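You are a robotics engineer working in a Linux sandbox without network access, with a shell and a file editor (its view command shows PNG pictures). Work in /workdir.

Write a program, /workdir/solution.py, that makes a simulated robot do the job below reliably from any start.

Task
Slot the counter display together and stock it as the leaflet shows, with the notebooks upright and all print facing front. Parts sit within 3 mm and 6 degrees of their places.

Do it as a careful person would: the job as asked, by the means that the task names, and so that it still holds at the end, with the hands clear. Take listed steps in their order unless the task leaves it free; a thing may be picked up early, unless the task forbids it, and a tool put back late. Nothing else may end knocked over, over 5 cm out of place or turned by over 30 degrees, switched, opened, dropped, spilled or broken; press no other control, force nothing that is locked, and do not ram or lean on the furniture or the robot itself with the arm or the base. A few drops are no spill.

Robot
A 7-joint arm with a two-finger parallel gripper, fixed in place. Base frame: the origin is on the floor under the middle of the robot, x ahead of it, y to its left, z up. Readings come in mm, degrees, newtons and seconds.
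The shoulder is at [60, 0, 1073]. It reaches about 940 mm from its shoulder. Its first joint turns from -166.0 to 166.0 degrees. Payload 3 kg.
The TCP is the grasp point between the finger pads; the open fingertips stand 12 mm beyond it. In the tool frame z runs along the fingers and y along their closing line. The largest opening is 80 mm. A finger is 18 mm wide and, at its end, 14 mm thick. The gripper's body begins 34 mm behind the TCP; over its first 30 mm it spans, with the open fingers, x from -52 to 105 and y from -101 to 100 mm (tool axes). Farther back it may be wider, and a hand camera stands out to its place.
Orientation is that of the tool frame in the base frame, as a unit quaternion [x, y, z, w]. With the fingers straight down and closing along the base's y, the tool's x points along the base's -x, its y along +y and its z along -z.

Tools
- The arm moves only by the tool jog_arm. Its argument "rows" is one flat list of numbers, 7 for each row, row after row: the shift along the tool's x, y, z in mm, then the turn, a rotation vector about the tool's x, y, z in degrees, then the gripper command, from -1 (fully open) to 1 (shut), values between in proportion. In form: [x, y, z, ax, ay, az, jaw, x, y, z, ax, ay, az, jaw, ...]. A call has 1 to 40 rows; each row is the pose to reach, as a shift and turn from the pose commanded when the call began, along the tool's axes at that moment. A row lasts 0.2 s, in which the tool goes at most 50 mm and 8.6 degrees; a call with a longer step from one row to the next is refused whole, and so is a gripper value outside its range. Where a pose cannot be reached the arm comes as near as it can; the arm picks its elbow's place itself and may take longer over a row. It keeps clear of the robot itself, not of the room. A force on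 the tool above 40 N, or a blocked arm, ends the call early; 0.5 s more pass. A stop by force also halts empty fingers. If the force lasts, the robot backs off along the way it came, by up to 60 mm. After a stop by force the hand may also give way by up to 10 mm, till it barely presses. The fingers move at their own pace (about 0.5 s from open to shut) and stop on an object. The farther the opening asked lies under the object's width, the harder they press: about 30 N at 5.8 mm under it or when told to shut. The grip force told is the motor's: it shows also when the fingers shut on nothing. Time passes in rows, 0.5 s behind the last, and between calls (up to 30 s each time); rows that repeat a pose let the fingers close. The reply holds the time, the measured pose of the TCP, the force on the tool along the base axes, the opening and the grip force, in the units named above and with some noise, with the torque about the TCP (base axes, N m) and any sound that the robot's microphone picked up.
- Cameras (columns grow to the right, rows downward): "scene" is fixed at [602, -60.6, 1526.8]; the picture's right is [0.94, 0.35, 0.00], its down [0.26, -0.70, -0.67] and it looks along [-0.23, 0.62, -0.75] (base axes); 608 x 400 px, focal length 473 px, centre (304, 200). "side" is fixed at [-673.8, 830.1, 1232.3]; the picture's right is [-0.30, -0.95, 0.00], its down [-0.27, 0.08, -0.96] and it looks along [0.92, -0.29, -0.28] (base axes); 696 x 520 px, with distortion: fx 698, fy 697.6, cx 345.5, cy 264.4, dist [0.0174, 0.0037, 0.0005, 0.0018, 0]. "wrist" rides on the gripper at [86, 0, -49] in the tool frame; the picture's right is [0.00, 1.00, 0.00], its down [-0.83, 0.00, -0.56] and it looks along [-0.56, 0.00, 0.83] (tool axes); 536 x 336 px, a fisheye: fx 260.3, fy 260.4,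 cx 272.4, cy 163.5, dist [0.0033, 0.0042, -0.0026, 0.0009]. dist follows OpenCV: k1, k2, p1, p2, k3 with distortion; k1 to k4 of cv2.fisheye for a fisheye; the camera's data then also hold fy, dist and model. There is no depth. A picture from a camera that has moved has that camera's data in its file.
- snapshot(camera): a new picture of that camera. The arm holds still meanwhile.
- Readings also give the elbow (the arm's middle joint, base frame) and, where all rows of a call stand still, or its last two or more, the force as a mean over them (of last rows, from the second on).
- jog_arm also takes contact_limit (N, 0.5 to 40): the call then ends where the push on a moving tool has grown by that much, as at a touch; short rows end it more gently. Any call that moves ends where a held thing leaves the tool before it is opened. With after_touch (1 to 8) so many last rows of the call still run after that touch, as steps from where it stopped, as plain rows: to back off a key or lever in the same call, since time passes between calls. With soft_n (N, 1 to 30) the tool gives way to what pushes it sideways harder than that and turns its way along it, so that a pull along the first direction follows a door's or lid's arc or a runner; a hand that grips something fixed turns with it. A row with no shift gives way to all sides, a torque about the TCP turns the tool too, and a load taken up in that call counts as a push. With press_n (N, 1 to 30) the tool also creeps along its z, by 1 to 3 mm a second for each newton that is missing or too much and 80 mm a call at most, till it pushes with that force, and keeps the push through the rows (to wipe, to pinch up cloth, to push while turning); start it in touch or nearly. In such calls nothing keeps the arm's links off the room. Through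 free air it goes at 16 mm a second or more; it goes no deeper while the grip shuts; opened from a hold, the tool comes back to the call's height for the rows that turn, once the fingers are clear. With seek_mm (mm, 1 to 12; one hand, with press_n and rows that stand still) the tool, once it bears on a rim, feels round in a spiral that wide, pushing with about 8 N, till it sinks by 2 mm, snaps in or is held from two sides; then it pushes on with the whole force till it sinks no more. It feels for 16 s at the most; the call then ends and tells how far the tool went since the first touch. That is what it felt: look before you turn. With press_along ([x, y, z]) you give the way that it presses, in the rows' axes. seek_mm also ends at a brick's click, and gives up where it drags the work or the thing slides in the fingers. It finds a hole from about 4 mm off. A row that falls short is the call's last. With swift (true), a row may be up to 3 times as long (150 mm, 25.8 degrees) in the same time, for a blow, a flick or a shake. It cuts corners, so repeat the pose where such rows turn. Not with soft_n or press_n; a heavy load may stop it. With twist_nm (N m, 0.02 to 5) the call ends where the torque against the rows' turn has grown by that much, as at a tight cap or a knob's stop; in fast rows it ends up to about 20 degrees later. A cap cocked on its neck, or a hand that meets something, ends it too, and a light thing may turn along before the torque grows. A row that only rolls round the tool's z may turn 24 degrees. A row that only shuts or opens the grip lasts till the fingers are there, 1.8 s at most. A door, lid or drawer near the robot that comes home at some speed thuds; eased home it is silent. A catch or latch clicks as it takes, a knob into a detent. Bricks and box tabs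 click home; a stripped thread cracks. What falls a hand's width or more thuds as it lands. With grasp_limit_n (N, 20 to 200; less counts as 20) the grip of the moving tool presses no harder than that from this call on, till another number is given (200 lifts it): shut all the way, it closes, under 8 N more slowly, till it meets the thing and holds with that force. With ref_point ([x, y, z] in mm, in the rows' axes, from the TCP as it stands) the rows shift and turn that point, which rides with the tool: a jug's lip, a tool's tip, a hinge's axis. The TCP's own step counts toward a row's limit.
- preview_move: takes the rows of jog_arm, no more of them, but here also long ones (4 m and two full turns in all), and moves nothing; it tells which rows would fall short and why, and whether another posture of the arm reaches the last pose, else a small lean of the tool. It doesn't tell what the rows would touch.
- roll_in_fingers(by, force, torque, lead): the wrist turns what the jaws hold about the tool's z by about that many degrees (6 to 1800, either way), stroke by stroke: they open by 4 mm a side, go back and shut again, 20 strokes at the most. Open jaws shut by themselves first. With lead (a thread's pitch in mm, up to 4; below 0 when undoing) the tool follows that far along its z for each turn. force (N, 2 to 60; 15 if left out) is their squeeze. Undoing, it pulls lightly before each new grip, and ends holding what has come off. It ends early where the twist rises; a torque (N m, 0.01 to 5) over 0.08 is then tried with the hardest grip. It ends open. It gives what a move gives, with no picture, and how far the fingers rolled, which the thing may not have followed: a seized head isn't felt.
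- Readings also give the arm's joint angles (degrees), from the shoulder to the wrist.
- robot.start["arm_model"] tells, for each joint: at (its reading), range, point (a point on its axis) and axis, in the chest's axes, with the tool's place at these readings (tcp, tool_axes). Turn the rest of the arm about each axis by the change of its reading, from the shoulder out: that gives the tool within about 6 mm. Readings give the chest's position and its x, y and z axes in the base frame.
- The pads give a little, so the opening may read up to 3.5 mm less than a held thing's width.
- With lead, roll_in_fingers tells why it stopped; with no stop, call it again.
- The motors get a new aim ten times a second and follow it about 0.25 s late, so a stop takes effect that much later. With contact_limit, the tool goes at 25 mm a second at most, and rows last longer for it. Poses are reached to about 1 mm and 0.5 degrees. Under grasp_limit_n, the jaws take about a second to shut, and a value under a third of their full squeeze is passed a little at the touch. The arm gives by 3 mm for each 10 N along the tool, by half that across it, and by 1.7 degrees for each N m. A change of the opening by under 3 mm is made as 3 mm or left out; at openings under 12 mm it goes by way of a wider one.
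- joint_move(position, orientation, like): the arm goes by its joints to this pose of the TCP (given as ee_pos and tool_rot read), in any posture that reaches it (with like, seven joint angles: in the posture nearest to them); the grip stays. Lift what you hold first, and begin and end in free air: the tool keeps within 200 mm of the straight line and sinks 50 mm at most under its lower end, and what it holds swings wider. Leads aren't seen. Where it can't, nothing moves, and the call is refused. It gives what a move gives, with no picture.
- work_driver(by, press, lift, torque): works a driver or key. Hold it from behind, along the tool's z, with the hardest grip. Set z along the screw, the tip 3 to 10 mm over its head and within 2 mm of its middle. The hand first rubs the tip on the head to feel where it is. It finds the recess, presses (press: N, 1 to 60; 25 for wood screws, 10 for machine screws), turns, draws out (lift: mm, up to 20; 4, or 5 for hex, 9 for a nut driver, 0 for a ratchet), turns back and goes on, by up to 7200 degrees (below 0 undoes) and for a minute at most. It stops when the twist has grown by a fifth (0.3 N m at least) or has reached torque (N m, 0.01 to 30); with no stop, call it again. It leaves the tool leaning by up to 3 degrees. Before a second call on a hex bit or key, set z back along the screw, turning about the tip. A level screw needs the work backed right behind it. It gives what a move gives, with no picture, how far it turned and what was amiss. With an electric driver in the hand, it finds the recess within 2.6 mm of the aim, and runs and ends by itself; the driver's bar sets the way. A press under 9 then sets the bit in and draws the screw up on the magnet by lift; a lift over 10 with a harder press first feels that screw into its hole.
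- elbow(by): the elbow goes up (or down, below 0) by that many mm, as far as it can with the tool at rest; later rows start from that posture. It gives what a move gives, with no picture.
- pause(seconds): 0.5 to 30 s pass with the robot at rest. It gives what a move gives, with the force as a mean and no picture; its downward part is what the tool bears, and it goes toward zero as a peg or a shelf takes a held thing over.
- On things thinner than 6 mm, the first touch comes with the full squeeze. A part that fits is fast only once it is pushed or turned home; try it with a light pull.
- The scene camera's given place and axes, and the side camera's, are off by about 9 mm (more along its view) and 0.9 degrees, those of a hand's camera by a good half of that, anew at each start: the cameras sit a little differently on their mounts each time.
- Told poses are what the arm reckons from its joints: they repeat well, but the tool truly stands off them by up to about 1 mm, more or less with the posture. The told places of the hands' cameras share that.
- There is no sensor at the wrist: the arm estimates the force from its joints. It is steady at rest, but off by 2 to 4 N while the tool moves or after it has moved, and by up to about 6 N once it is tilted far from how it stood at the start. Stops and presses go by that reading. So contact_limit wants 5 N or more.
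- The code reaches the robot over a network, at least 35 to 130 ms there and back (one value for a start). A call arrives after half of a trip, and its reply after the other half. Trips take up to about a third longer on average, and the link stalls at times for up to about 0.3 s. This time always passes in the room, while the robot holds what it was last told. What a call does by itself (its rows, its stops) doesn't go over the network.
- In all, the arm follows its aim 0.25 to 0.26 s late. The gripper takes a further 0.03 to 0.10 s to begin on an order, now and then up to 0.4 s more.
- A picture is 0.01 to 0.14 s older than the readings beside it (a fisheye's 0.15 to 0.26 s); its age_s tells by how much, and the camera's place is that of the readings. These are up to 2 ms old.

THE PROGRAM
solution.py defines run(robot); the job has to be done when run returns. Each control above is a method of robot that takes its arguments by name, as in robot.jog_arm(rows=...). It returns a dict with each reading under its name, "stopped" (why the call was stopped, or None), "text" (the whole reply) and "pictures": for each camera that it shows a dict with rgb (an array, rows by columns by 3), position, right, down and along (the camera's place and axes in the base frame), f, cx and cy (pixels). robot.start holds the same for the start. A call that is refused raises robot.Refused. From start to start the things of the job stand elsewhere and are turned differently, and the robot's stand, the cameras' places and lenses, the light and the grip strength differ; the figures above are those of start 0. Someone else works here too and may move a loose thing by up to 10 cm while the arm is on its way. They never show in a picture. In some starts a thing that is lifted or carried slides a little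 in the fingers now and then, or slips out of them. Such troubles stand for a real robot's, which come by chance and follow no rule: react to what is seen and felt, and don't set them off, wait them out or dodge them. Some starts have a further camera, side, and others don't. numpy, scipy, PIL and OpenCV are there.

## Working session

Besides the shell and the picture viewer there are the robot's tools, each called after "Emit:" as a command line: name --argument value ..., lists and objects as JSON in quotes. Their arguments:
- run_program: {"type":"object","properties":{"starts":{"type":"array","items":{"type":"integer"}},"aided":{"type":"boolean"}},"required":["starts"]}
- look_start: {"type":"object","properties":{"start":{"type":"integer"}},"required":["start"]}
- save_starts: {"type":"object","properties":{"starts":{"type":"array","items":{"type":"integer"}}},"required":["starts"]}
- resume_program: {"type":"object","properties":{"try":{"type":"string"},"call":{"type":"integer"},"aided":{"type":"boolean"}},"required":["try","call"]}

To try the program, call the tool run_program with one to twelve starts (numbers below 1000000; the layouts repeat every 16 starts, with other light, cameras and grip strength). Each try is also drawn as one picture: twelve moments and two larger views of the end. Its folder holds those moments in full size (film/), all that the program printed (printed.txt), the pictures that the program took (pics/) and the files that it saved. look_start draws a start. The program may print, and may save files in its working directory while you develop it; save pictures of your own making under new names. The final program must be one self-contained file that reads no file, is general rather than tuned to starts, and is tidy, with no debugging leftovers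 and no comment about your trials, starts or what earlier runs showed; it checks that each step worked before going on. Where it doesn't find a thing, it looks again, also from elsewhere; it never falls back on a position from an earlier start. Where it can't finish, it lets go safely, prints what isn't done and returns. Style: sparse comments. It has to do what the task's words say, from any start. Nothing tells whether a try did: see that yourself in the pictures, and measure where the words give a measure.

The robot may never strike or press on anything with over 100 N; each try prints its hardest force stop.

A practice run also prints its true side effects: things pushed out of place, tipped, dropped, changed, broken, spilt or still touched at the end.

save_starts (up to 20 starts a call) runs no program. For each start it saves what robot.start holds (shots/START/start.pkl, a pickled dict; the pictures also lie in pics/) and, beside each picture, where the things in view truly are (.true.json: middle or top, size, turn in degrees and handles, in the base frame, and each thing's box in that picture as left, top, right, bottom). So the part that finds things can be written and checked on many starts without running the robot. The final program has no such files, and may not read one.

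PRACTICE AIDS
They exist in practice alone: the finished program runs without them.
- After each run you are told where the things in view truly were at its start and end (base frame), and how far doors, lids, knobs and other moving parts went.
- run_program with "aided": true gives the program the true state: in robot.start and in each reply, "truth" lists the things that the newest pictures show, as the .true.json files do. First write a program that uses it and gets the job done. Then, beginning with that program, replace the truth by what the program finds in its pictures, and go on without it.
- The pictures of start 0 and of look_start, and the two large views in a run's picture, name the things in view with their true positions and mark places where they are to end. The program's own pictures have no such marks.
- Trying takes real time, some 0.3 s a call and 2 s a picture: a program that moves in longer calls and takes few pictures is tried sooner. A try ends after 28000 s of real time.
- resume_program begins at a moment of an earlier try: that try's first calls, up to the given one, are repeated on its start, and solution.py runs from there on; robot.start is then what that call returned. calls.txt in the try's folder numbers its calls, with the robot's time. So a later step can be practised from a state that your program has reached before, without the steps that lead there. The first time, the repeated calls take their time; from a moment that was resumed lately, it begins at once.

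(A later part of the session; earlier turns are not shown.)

```bash
cd /workdir/dev; cat p3_find.py p3_loose.py
```

```text
TONE = np.array([[1, 1, 1], [3, 0, -3], [-1.5, 3, -1.5]], np.float32) / 3
KINDS = {"edge": "holder", "face": "holder", "post": "holder", "pages": "plinth", "slot": "plinth"}
CELL = 6.0
MOUNT = (4, 4, 7, 0.6, 0.6, 0.6)


def tones(view):
    """Log brightness and two log colour ratios of each pixel, taken against the table's, and how washed out it is."""
    image = cv2.GaussianBlur(view.image, (0, 0), 0.8)
    logs = np.log(image + 8) @ TONE.T
    ring = np.array([[polar(a, r, TABLE) for r in range(380, 900, 15)] for a in range(0, 360, 2)])
    uv = view.project(ring)
    ground = view.sample(uv, logs)[view.inside(uv)]
    table = np.median(ground[ground[:, 1] <= np.quantile(ground[:, 1], 0.25)], 0)
    for _ in range(3):
        table = np.median(ground[(np.abs(ground - table) <= (0.6, 0.07, 0.07)).all(1)], 0)
    return logs - table, ((image.mean(2) - 230) / 15).clip(0, 1)


def likenesses(view):
    """For each kind of surface, how much each pixel looks like it, from 0 to 1."""
    tone, washed = tones(view)
    likes = {}
    for kind in ("table", "plinth", "holder", "orange", "green", "blue", "red", "black"):
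        centre = TONE @ np.log((np.array(COLOURS[kind]) + 8) / (np.array(COLOURS["table"]) + 8))
        darker, lighter = {"table": (-0.6, 0.3), "holder": (-0.2, 0.7), "plinth": (-0.2, 0.1)}.get(kind, (-0.5, 0))
        away, hue = tone - centre, centre * (0, 1, 1)
        away -= away[..., :1].clip(darker, lighter) * (1, 0.1 * (kind == "table"), 0)
        away -= (away @ hue / (hue @ hue + 1e-6)).clip(-0.1, 0.3)[..., None] * hue
        spread = np.array([0.35, 0.07, 0.05]) + np.array([0, 0.1, 0.1]) * np.linalg.norm(hue)
        likes[kind] = np.exp(-0.5 * ((away / spread) ** 2).sum(-1)) * (1 - washed) + washed * (kind == "plinth")
    total = sum(likes.values()) + 0.1
    likes = {kind: (1.1 * like / total).astype(np.float32) for kind, like in likes.items()}
    busy = cv2.blur(np.abs(tone[..., 0] - cv2.blur(tone[..., 0], (7, 7))), (21, 21))
    likes["paper"] = (1.3 * cv2.blur(likes["plinth"], (5, 5)) * (busy / 0.06).clip(0, 1)).astype(np.float32)
    return likes


def unhidden(scene, view, base):
    """A mask of the pixels where base could show."""
    scene.set_hand(view.hand, view.opening)
    covered = np.zeros(view.image.shape[:2], np.uint8)
    for body in (b for b in scene.known() if b.within(scene.hand) or (base is scene.leaflet and b is not base)):
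        for solid in body.solids:
            outline = cv2.convexHull(view.project(carry(body.world, solid.corners)).astype(np.int32))
            cv2.fillConvexPoly(covered, outline, 1)
    return 1 - cv2.dilate(covered, np.ones((9, 9), np.uint8)).astype(np.float32)


def template(scene, base, eye):
    """Points on a standing thing and on the table round it, with what each should look like from eye."""
    bodies = scene.group(base)
    lo, hi = base.corners.min(0) - 10, base.corners.max(0) + 10
    ring = [(x, y, 0) for x in np.linspace(lo[0], hi[0], 25) for y in (lo[1], hi[1])]
    ring += [(x, y, 0) for y in np.linspace(lo[1], hi[1], 25) for x in (lo[0], hi[0])]
    if base is scene.leaflet:
        ring = [p for p in ring if p[1] < 100]
    points = np.vstack([carry(b.world, b.skin) for b in bodies] + [carry(base.world, ring)])
    if base is scene.leaflet:
        points = points[points[:, 2] < TABLE + 130]
    distance = np.linalg.norm(points - eye, axis=1)
    depth, _, material, _ = cast(bodies, eye, unit(points - eye))
    kinds = np.array([KINDS.get(m, m) for m in MATERIALS])[material]
    seen = np.abs(depth - distance) < 1
    seen[:-len(ring)] &= kinds[:-len(ring)] != "table"
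    local, entries = carry(inverse(base.world), points), []
    for kind in np.unique(kinds[seen]):
        mine = local[seen & (kinds == kind)]
        count = min(len(mine), 60 if kind == "table" else int(4 * np.sqrt(len(mine))))
        entries += [(kind, p) for p in mine[np.random.default_rng(0).permutation(len(mine))[:count]]]
    return entries


def candidates(scene, views, base, entries, centre, span, count):
    """The best few places and headings on the table for a template."""
    half, margin = int(span / CELL), int(270 / CELL)
    ticks = np.arange(-half - margin, half + margin + 1) * CELL
    grid = np.stack(np.meshgrid(centre[0] + ticks, centre[1] + ticks, indexing="ij"), -1)
    likes, masks = [likenesses(v) for v in views], [unhidden(scene, v, base) for v in views]

    @functools.cache
    def projected(level):
        points = np.dstack([grid, np.full(grid.shape[:2], TABLE + level)])
        return [(uv, v.inside(uv) * v.sample(uv, mask)) for v, mask in zip(views, masks) for uv in [v.project(points)]]

    @functools.cache
    def chart(kind, level):
        levels = (0, 24) if kind == "table" else (level,)  # a thing hides the table behind its foot
        total = sum(np.max([v.sample(projected(z)[k][0], likes[k][kind]) for z in levels], 0) * projected(level)[k][1]
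                    for k, v in enumerate(views))
        return ((total + 0.03) / (sum(seen for _, seen in projected(level)) + 0.1)).astype(np.float32)

    places = np.array([p for _, p in entries])
    _, groups, counts = np.unique([kind for kind, _ in entries], return_inverse=True, return_counts=True)
    yaws, size = np.arange(0, 360, 5), 2 * half + 1
    score = np.zeros((len(yaws), size, size), np.float32)
    for layer, yaw in zip(score, yaws):
        cells = np.rint(carry(standing(0, 0, 0, yaw), places)[:, :2] / CELL).astype(int) + margin
        sums = np.zeros((len(counts), size, size), np.float32)
        for (kind, p), group, (i, j) in zip(entries, groups, cells):
            sums[group] += chart(kind, round(p[2] / 12) * 12)[i:i + size, j:j + size]
        layer += np.exp(np.average(np.log(sums / counts[:, None, None] + 0.1), 0, counts)) - 0.1
        if base is scene.leaflet:  # it is set up to be read from the robot's side
            layer *= np.abs(wrap(bearing(grid[margin:-margin, margin:-margin].transpose(2, 0, 1)) - yaw - 90)) < 45
    found = []
    for _ in range(count):
        k, i, j = np.unravel_index(score.argmax(), score.shape)
        found.append((score[k, i, j], standing(*grid[i + margin, j + margin], TABLE, yaws[k])))
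        score[(k + np.arange(-2, 3)) % len(yaws), max(i - 3, 0):i + 4, max(j - 3, 0):j + 4] = 0
    return found


def find(scene, views, base, calibrated=True):
    """Searches the views for a thing that stands on the table; tells whether it was found."""
    before, lens = base.local, views[0].lens
    if before is None:
        base.local = standing(0, 0, TABLE)
        eye = np.array([0, 0 if base is scene.plinth else -300 if base is scene.leaflet else -150, TABLE + 420])
        centre, span = np.mean([v.hand[:2, 3] for v in views], 0), 620
    else:
        eye, centre, span = views[-1].camera[:3, 3], before[:2, 3], 170
    mount, results = lens.local, []
    for colour_score, guess in candidates(scene, views, base, template(scene, base, eye), centre, span, 8):
        base.local = guess
        view = min(views, key=lambda v: np.linalg.norm(v.project(guess[:3, 3] + (0, 0, 30)) - v.centre))
        search(scene, view, base, (14, 14, 0, 0, 0, 6))
        freedom = {base: (10, 10, 0, 0, 0, 5)} | ({} if calibrated else {lens: MOUNT})
        edges, = refine(scene, [view], freedom, (3, 2, 1))
        results.append((edges.support(), colour_score, base.local))
        lens.local = mount
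    support, colour_score, best = max(results, key=lambda r: r[0] + r[1])
    note("find", base.name, [r[:2] for r in results])  #D
    found = support > 0.5 and colour_score > 0.4
    base.local = best if found else before
    return found


# ---------------------------------------------------------------- finding a fallen part

NEIGHBOURS = (0, 0), (1, 0), (-1, 0), (0, 1), (0, -1)
FLIPS = (0, 0, 0), (180, 0, 0), (0, 180, 0), (0, 0, 180)


def tone_of(colours):
    return np.log((np.asarray(colours) + 8) / (np.array(COLOURS["table"]) + 8)) @ TONE.T


def resemblance(tone, centre, darker, lighter):
    away, hue = tone - centre, centre * (0, 1, 1)
    away[..., 0] -= away[..., 0].clip(darker, lighter)
    away -= ((away * hue).sum(-1) / ((hue * hue).sum(-1) + 1e-6)).clip(-0.25, 0.3)[..., None] * hue
    spread = np.array([0.2, 0.06, 0.045]) + np.array([0, 0.1, 0.1]) * np.linalg.norm(hue, axis=-1, keepdims=True)
    return np.exp(-0.5 * ((away / spread) ** 2).sum(-1))


def table_top(scene, views):
    """The lines round the part of the table that the views show."""
    ticks = np.arange(-1100, 1101, 8.0)
    grid = np.dstack([*np.meshgrid(ticks, ticks), np.full((len(ticks),) * 2, TABLE)])
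    votes = sum((v.sample(uv, likenesses(v)["table"]) - 0.5) * v.inside(uv) for v in views for uv in [v.project(grid)])
    top = cv2.morphologyEx((votes > 0.4).astype(np.uint8), cv2.MORPH_OPEN, np.ones((3, 3)))
    taken = np.any([(np.abs(carry(inverse(b.world), grid)) < b.corners.max(0)).all(-1) for b in scene.bases[:3]], 0)
    _, labels = cv2.connectedComponents(cv2.dilate(top | taken, np.ones((9, 9))))
    return ConvexHull(grid[np.isin(labels, labels[taken]) & (top | taken > 0)][:, :2]).equations


def table_margin(table, points):
    """How far inside the table's edge the points are."""
    return -(points[..., :2] @ table[:, :2].T + table[:, 2]).max(-1)


class Clues:
    """What a view shows that the known things do not explain: patches of a part's colour, and edges."""

    def __init__(self, scene, view, part):
        scene.set_hand(view.hand, view.opening)
        self.view, self.eye = view, view.camera[:3, 3]
        height, width = view.image.shape[:2]
        uv = np.stack(np.meshgrid(np.arange(0.5, width, 2), np.arange(0.5, height, 2)), -1)
        rays, known = view.rays(uv), scene.known()
        depth, owner, material, normal = (a.reshape(uv.shape[:2] + a.shape[1:]) for a in cast(known, self.eye, rays.reshape(-1, 3)))
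        full, washed = tones(view)
        tone = view.sample(uv, full)
        off_table = (owner < 0) & (table_margin(scene.table, self.eye + depth[..., None] * rays) < 0)
        unknown = off_table | (material == MATERIALS.index("paper")) | ~view.inside(uv)

        expected = np.zeros_like(tone)
        surface = material + 100 * (owner + 1) + 10000 * np.rint(normal + 1) @ (1, 3, 9)
        for label in np.unique(surface):
            mine = surface == label
            usual = tone_of(PALETTE[material[mine][0]])
            alike = mine & ~unknown & (resemblance(tone, usual, -1.0, 0.3) > 0.3) if mine.sum() > 150 else mine & False
            expected[mine] = np.median(tone[alike], 0) if alike.sum() > 100 else usual - (0.3 * (normal[mine][0, 2] < 0.5), 0, 0)
        usual = np.max([resemblance(tone, np.roll(expected, shift, (0, 1)), -0.5, 0.25) for shift in NEIGHBOURS], 0)
        own = part.colour
        like = resemblance(tone, tone_of(COLOURS[own]), -1.2 if own == "face" else -0.6, 0.2)
        colour = np.log((like + 0.12) / (np.where(unknown, like, usual) + 0.12)) / 2

        dx, dy = (cv2.Sobel(full * (1, 2.5, 2.5), cv2.CV_64F, *d, scale=1 / 8) for d in ((1, 0), (0, 1)))
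        xx, yy, xy = (dx * dx).sum(2), (dy * dy).sum(2), (dx * dy).sum(2)
        strength = np.sqrt(xx + yy) + 1e-6
        edge = np.dstack([strength ** 2, xx - yy, 2 * xy]) / strength[..., None] ** 2 * ((strength - 0.03) / 0.07).clip(0, 1)[..., None]
        explained = np.max([(surface != np.roll(surface, shift, (0, 1))) | (np.abs(depth - np.roll(depth, shift, (0, 1))) > 12)
                            for shift in NEIGHBOURS], 0)
        edge = view.sample(uv, cv2.blur(edge, (2, 2)).astype(np.float32)) * (~unknown * (1 - 0.8 * explained))[..., None]
        self.maps = np.dstack([colour, edge[..., 1:]]).astype(np.float32)
        self.depth = depth.astype(np.float32)
        self.blur(0.5)

    def blur(self, sigma):
        maps = self.maps.copy()
        maps[..., 0] = np.maximum(maps[..., 0], maps[..., 0] / max(sigma, 1) ** 2)
        self.soft = np.dstack([cv2.GaussianBlur(maps, (0, 0), sigma) * np.float32([1, *[max(sigma, 1)] * 2]), self.depth])

    def read(self, points):
        """The picture places of points, and the clues there; none where a point is hidden."""
        uv = self.view.project(points)
        values = cv2.remap(self.soft, (uv.astype(np.float32) - 0.5) / 2, None, cv2.INTER_LINEAR)
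        return uv, values[..., :3] * (np.linalg.norm(points - self.eye, axis=-1) < values[..., 3] + 6)[..., None]


def outline_and_face(part, count=64):
    """Points round a part's outline and over its face, in its middle plane."""
    solids = part.solids[:1] if part.colour == "orange" else part.solids
    mask, y = np.zeros((300, 260), np.uint8), np.mean([s.corners[:, 1].mean() for s in solids])
    for solid in solids:
        cv2.fillConvexPoly(mask, cv2.convexHull(np.rint(solid.corners[:, ::2] + (130, 20)).astype(np.int32)), 1)
    mask = cv2.morphologyEx(mask, cv2.MORPH_CLOSE, np.ones((7, 7)))
    ring = cv2.findContours(mask, cv2.RETR_EXTERNAL, cv2.CHAIN_APPROX_NONE)[0][0][:, 0]
    lo, size = ring.min(0), np.ptp(ring, axis=0)
    cells = np.rint(size / np.sqrt(mask.sum() / count)).astype(int)
    face = lo + (np.argwhere(np.ones(cells)) + 0.5) / cells * size
    face = face[mask[tuple(face.astype(int).T[::-1])] > 0]
    return [np.insert(p - (130.0, 20), 1, y, axis=1) for p in (ring[np.arange(count) * len(ring) // count], face)]


def pose_scores(clues, outline, face, turns, places):
    points = np.vstack([outline, face]) @ turns.transpose(0, 2, 1) + places[:, None]
    n, score = len(outline), -0.15 * (TABLE - points[..., 2].min(1)).clip(0)
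    for clue in clues:
        uv, values = clue.read(points)
        along = np.roll(uv[:, :n], 1, 1) - np.roll(uv[:, :n], -1, 1)
        length = np.linalg.norm(along, axis=2)
        x, y = along.transpose(2, 0, 1) / (length + 1e-6)
        edges = (((y * y - x * x) * values[:, :n, 1] - 2 * x * y * values[:, :n, 2]) * length).sum(1) / (length.sum(1) + 60)
        facing = np.abs((turns[:, :, 1] * unit(points.mean(1) - clue.eye)).sum(1))
        score += (facing + 0.1) * values[:, n:, 0].mean(1) + edges * (0.4 + 0.6 * facing.clip(0, 0.3) / 0.3)
    return score / len(clues)


def likely_poses(clues, part, last, count=5):
    """Lets many guessed poses climb towards the clues, and gives the best that differ."""
    outline, face = outline_and_face(part)
    middle, rng = face.mean(0), np.random.default_rng(0)
    outline, face = outline - middle, face - middle
    for clue in clues:
        clue.blur(2)
    spots = rng.uniform((-260, -260, 0), (260, 260, 150), (200, 200, 3)) + (*last[:2, 3], TABLE)
    values = np.mean([clue.read(spots)[1] for clue in clues], 0).reshape(-1, 3)
    chance = np.exp(18 * values[:, 0].clip(None, 0.35))
    places = spots.reshape(-1, 3)[rng.choice(len(chance), 6000, p=chance / chance.sum())]
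    angles = rng.uniform(0, 360, (len(places), 3))
    angles[:, 1:] = np.where(rng.random((len(places), 2)) < 0.7, angles[:, 1:] // 90 * 90, angles[:, 1:])
    turns = Rotation.from_euler("ZXY", angles, degrees=True).as_matrix()
    turns[:1000] = last[:3, :3] @ Rotation.from_euler("z", rng.normal(0, 12, (1000, 1)), degrees=True).as_matrix()
    places[:500] = rng.normal(carry(last, middle), 15, (500, 3)) * (1, 1, 0) + np.outer(TABLE + middle[2] + rng.uniform(0, 40, 500), (0, 0, 1))
    for keep, sigma, stride, rounds in ((6000, 4, 14, 1), (1500, 4, 12, 14), (400, 2.5, 7, 30), (120, 1.3, 4, 60), (40, 0.7, 2, 80)):
        for clue in clues:
            clue.blur(sigma)
        turns, places = turns[:keep], places[:keep]
        score = pose_scores(clues, outline, face, turns, places)
        for _ in range(rounds):
            step = rng.normal(0, stride, (keep, 6)) * (rng.random((keep, 6)) < 0.5)
            flips = np.array(FLIPS)[rng.choice(4, keep, p=(0.88, 0.04, 0.04, 0.04))]
            new_turns = turns @ Rotation.from_rotvec(0.8 * step[:, 3:] + flips, degrees=True).as_matrix()
            new_places = places + (turns @ step[:, :3, None])[..., 0]
            new_score = pose_scores(clues, outline, face, new_turns, new_places)
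            better = new_score > score
            turns[better], places[better], score[better] = new_turns[better], new_places[better], new_score[better]
        order = np.argsort(-score)
        turns, places, score = turns[order], places[order], score[order]
    found = []
    for turn, place, value in zip(turns, places, score):
        m = pose(place - turn @ middle)
        m[:3, :3] = turn
        if all(np.linalg.norm(place - carry(other, middle)) > 10 or abs(turn[:, 1] @ other[:3, 1]) < 0.98 for _, other in found):
            found.append((value, m))
    return [m for _, m in found[:count]]


def label_contrast(scene, views, book):
    """How much paler than the cover a notebook is where the labels at its foot should be."""
    paler, contrast = unit(tone_of(COLOURS["paper"]) - tone_of(COLOURS[book.colour])) * (1, 2.5, 2.5), []
    for view, (side, label, cover) in itertools.product(views, ((-1, (14, 20, 26, 32), (-24, -16, -8, 0)), (1, (-6, 0, 4, 10), (-26, -20, 24, 30)))):
        points, eye = carry(book.world, [(x, side * 4.2, z) for x in label + cover for z in (10, 12.5, 15)]), view.camera[:3, 3]
        scene.set_hand(view.hand, view.opening)
        distance, uv = np.linalg.norm(points - eye, axis=1), view.project(points)
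        if (cast(scene.known(), eye, unit(points - eye))[0] > distance - 0.5).all() and view.inside(uv).all():
            paleness = (tone_of(view.sample(uv[None])[0]) @ paler).reshape(2, -1).mean(1)
            contrast.append((paleness[0] - paleness[1], abs(unit(points[0] - eye) @ book.world[:3, 1])))
    return sum(c * w for c, w in contrast) / (sum(w for _, w in contrast) + 0.1)


def fit_loose(scene, views, part, freedom=(6, 6, 6, 5, 5, 5), windows=(5, 3, 2, 1)):
    sets = refine(scene, views, {part: freedom}, windows, part.middle)
    return np.average([edges.support() for edges in sets], weights=[edges.weight.sum() + 1 for edges in sets])


def settle(scene, views, part, support):
    """Levels a part that seems to lie or stand squarely, if the views agree."""
    free, up = part.local, part.local[2, :3]
    axis = np.eye(3)[np.abs(up).argmax()] * np.sign(up[np.abs(up).argmax()])
    if up @ axis < 0.985 or part is scene.header:
        return
    nudge(part, (0, 0, 0, *np.degrees(np.cross(axis, up))), part.middle)
    height = carry(part.local, part.corners)[:, 2].min() - TABLE
    part.local = shifted(part.local, z=-height * (height < 4))
    upward = np.abs(axis)
    if fit_loose(scene, views, part, (*(3 - 3 * upward * (height < 4)), *(3 * upward)), (2, 1, 1)) < support - 0.04 - 0.1 * (height < 4):
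        part.local = free


def find_loose(scene, views, part, last):
    """Searches the views for a part that has fallen from the pose last; tells whether it was found."""
    part.put(None, None)
    outline, face = outline_and_face(part)
    clues, fits = [Clues(scene, view, part) for view in views], []
    for guess in likely_poses(clues, part, last):
        for flip in FLIPS:
            part.local = guess
            nudge(part, (0, 0, 0, *flip), (outline.min(0) + outline.max(0)) / 2)
            support = fit_loose(scene, views, part)
            score = pose_scores(clues, outline, face, part.local[None, :3, :3], part.local[None, :3, 3])[0]
            labels = label_contrast(scene, views, part) if part in scene.notebooks else 0
            turned = np.linalg.norm(twist(inverse(last) @ part.local)[3:])
            note("fit", support, score, labels, turned, part.local[2, :3])  #D
            fits.append((support + score / 2 + np.clip(labels, -0.4, 0.4) / 2 - turned / 5000, support, part.local))
        value, support, part.local = max(fits, key=lambda fit: fit[0])
        if value > 1.2 and support > 0.7:
            break
    if value < 0.65 or support < 0.55:
        part.local = None
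        return False
    settle(scene, views, part, support)
    note("loose", value, support, part.local[2, :3], carry(part.local, part.middle))  #D
    return True
```

```bash
cd /workdir/dev; cat p4_arm.py
```

```text
# ---------------------------------------------------------------- moving

DOWN = np.diag([-1.0, 1, -1, 1])
STRETCH = 706.0
SLACK = 30.0  # room kept under a carried part, in case it slides down in the fingers
HAND_BOXES = np.array([
    [(-28, -101, -107), (28, 101, -34)],   # body
    [(-55, -25, -85), (-28, 25, -45)],
    [(75, -18, -82), (113, 18, -44)],      # camera
    [(28, -15, -95), (95, 15, -68)],
    [(-48, -90, -165), (48, 90, -107)],    # last link
], float)
FINGER_BOXES = np.array([[(-9, 0, -6), (9, 14, 12)], [(-9, 8, -21), (9, 21, -6)], [(-10, 16, -40), (10, 27, -21)]], float)
FINGERTIP = 12.2


class Trouble(Exception):
    """A step went wrong; it may be tried again."""


class Lost(Exception):
    """A part is beyond help."""


def pointing_down(position, yaw, lean=0.0):
    """A hand pose whose camera looks towards yaw; lean swings the fingers that way."""
    return standing(*position, yaw) @ pose(turn=(0, -lean, 0)) @ DOWN


def coordinates(hand):
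    """Azimuth, radius, height, yaw from the azimuth, and tilt: smooth to move in for this arm."""
    axis = np.cross((0, 0, -1), hand[:3, 2])
    tilt = unit(axis) * np.degrees(np.arctan2(np.linalg.norm(axis), -hand[2, 2]))
    yaw, azimuth = heading(pose(turn=-tilt) @ hand @ DOWN), bearing(hand[:3, 3])
    return np.r_[azimuth, radius(hand[:3, 3]), hand[2, 3], wrap(yaw - azimuth - 45) + 45,
                 carry(standing(0, 0, 0, -yaw), tilt)[:2]]


def from_coordinates(c):
    return standing(*polar(*c[:3]), c[0] + c[3]) @ pose(turn=(c[4], c[5], 0)) @ DOWN


def between(start, goal, step, eased=False):
    """Poses from start (left out) to goal, at most step mm or a fifth as many degrees apart."""
    a, b = coordinates(start), coordinates(goal)
    d = b - a
    length = np.linalg.norm([np.radians(d[0]) * max(a[1], b[1]), d[1], d[2]])
    count = max(1, int(np.ceil(max(length / step, np.linalg.norm([d[0] + d[3], d[4], d[5]]) * 5 / step))))
    speeds = np.r_[0.3, 0.7, np.ones(count - 2), 0.7, 0.3] if eased and count > 2 else np.ones(count)
    return [from_coordinates(a + d * share) for share in np.cumsum(speeds) / speeds.sum()]


def links(hand):
    """Where the flange, wrist and elbow would be with the elbow up."""
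    axis = hand[:3, 2]
    flange = hand[:3, 3] - 207 * axis
    forearm = flange - SHOULDER
    for _ in range(3):
        wrist = flange - 88 * unit(forearm - forearm @ axis * axis)
        span, way = np.linalg.norm(wrist - SHOULDER), unit(wrist - SHOULDER)
        along = (327 ** 2 - 393 ** 2 + span ** 2) / (2 * span)
        elbow = SHOULDER + along * way + np.sqrt(max(327 ** 2 - along ** 2, 0)) * unit((0, 0, 1) - way[2] * way)
        forearm = wrist - elbow
    return flange, wrist, elbow


def in_reach(hand):
    flange, wrist, _ = links(hand)
    x, y, _ = (wrist - flange) @ hand[:3, :3]
    turns = wrap(np.degrees(np.arctan2(y, x)) - 45), coordinates(hand)[3] - 45
    return np.linalg.norm(wrist - SHOULDER) < STRETCH and np.abs(turns).max() < 154


def pulled_in(hand):
    """The pose, drawn towards the robot as far as the arm's length asks."""
    c = coordinates(hand)
    while np.linalg.norm(links(from_coordinates(c))[1] - SHOULDER) > STRETCH - 12 and c[1] > 300:
        c[1] -= 2
    return from_coordinates(c)


def crossing(start, goal):
    """A way through the free air above the things that stays within reach."""
    return [pulled_in(hand) for hand in between(start, goal, 38, eased=True)]


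def box_distance(points, lo, hi):
    out = np.maximum(lo - points, points - hi)
    return (np.linalg.norm(out.clip(0), axis=-1) + out.max(-1).clip(None, 0)).min(initial=99)


def lowest(frame, boxes):
    return frame[2, 3] + (boxes * frame[2, :3]).min(1).sum(1).min()


def finger_clearance(hand, opening, cloud):
    """How far the fingers stay from the points; they may touch the table."""
    points = carry(inverse(hand), cloud[np.linalg.norm(cloud - hand[:3, 3], axis=1) < 120])
    points[:, 1] = np.abs(points[:, 1]) - opening / 2
    tips = np.array([[(-9, -opening / 2 - 14, 0), (9, opening / 2 + 14, FINGERTIP)]])
    return min(box_distance(points[:, None], FINGER_BOXES[:, 0], FINGER_BOXES[:, 1]), 3 * (lowest(hand, tips) - TABLE + 2))


def clearance(hand, cloud, load=None):
    """How far the hand, the wrist and a load (body, pose in the hand) stay from the points and the table."""
    near = cloud[np.linalg.norm(cloud - hand[:3, 3], axis=1) < 380]
    gaps = [box_distance(carry(inverse(hand), near)[:, None], HAND_BOXES[:, 0], HAND_BOXES[:, 1])]
    for a, b in itertools.pairwise(links(hand)):
        along = ((near - a) @ (b - a) / ((b - a) @ (b - a))).clip(0, 1)
        gaps.append(np.linalg.norm(near - a - along[:, None] * (b - a), axis=1).min(initial=999) - 62)
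    gaps.append(lowest(hand, HAND_BOXES) - TABLE)
    gaps.append(min(links(hand)[0][2], links(hand)[1][2]) - 62 - TABLE)
    if load:
        body, local = load
        gaps.append(box_distance(carry(inverse(hand @ local), near), body.corners.min(0) - (0, 0, SLACK), body.corners.max(0)) + 4)
    return min(gaps)


def way_clearance(poses, cloud, load=None, enough=-99):
    least = 99
    for hand in [poses[0]] + [h for a, b in itertools.pairwise(poses) for h in between(a, b, 16)]:
        least = min(least, clearance(hand, cloud, load) if in_reach(hand) else -99)
        if least <= enough:
            break
    return least


def way_out(low, height, cloud, load=None):
    """The clearest way from a pose among the things up to the travelling height, and its clearance."""
    wanted = min(clearance(low, cloud, load) - 1, 18)
    best, best_gap = [low], -99
    sidesteps = [(0, 0)] + [(d, a) for d in (35, 70, 110) for a in range(0, 360, 45)]
    for distance, angle in sidesteps:
        a = np.radians(coordinates(low)[[0, 3]].sum() + angle)
        aside = shifted(low, distance * np.cos(a), distance * np.sin(a))
        top = pulled_in(shifted(aside, z=max(height - low[2, 3], 0)))
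        way = [low] + [aside] * (distance > 0) + [top]
        gap = way_clearance(way, cloud, load, best_gap + 3)
        if gap > best_gap + 3:
            best, best_gap = way, gap
        if best_gap >= wanted:
            break
    return best, best_gap


class Arm:
    def __init__(self, robot):
        self.robot, self.reading = robot, robot.start
        self.lens, self.fix, self.jaw = Lens(), np.eye(4), -1.0
        self.held = self.last_held = None
        self.mount = inverse(self.read_pose()) @ View(robot.start["pictures"]["wrist"], self.lens, None, 0).told

    def read_pose(self):
        m = pose(self.reading["ee_pos"])
        m[:3, :3] = Rotation.from_quat(self.reading["tool_rot"]).as_matrix()
        return m

    @property
    def pose(self):
        """The hand's pose, made to agree with the camera's in the last picture."""
        return self.read_pose() @ self.fix

    @property
    def opening(self):
        return self.reading["opening"]

    def look(self):
        view = View(self.robot.snapshot(camera="wrist")["pictures"]["wrist"], self.lens, None, self.opening)
        view.hand, view.read = view.told @ inverse(self.mount), self.read_pose()
        self.fix = inverse(view.read) @ view.hand
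        return view

    def follow(self, poses, **options):
        """Runs through the poses; tells whether nothing stopped the arm."""
        while poses:
            here = self.pose
            turned = [abs((coordinates(p) - coordinates(here))[[0, 3]].sum()) > 150 for p in poses[:39]]
            count = turned.index(True) if any(turned) else len(turned)
            batch, poses = poses[:count], poses[count:]
            rows = [np.r_[twist(inverse(here) @ p), self.jaw] for p in batch + batch[-1:]]
            self.reading = self.robot.jog_arm(rows=np.ravel(rows).tolist(), **options)
            if self.held and (self.opening < 1.5 or "left the tool" in (self.reading["stopped"] or "")):
                part, self.held = self.held, None
                self.last_held = self.pose @ part.local
                part.put(None, None)
                raise Trouble(f"the {part.name} has slipped out of the fingers")
            if self.reading["stopped"] or "out of reach" in self.reading["text"]:
                note("stop", self.reading["stopped"] or "out of reach", self.reading["ee_pos"], self.reading["wrist_force"])  #D
                return False
        return True

    def sweep(self, poses):
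        if not self.follow(poses):
            raise Trouble(self.reading["stopped"] or "out of reach")

    def move(self, *goals, step=40):
        self.sweep([p for a, b in itertools.pairwise((self.pose,) + goals) for p in between(a, b, step, eased=True)])

    def feel(self, *goals, force=6, step=1.5):
        """Moves slowly until something is touched; tells whether the goal was reached without a touch."""
        way = [p for a, b in itertools.pairwise((self.pose,) + goals) for p in between(a, b, step)]
        return self.follow(way, contact_limit=force)

    def sound(self, goal):
        """Like feel, but a touch counts only if it is felt twice in the same place."""
        last = self.pose + np.inf
        while not self.feel(goal):
            if np.linalg.norm((self.pose - last)[:3, 3]) < 1.5:
                return False
            last = self.pose
        return True

    def raise_elbow(self):
        if abs(self.reading["joint angles"][2]) > 35:
            self.reading = self.robot.elbow(by=300)
            note("elbow", self.reading["joint angles"], self.reading["text"][:80])  #D

    def grip(self, opening):
        self.jaw = 1 - opening / 40
        self.reading = self.robot.jog_arm(rows=[0, 0, 0, 0, 0, 0, self.jaw] * 3)
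```

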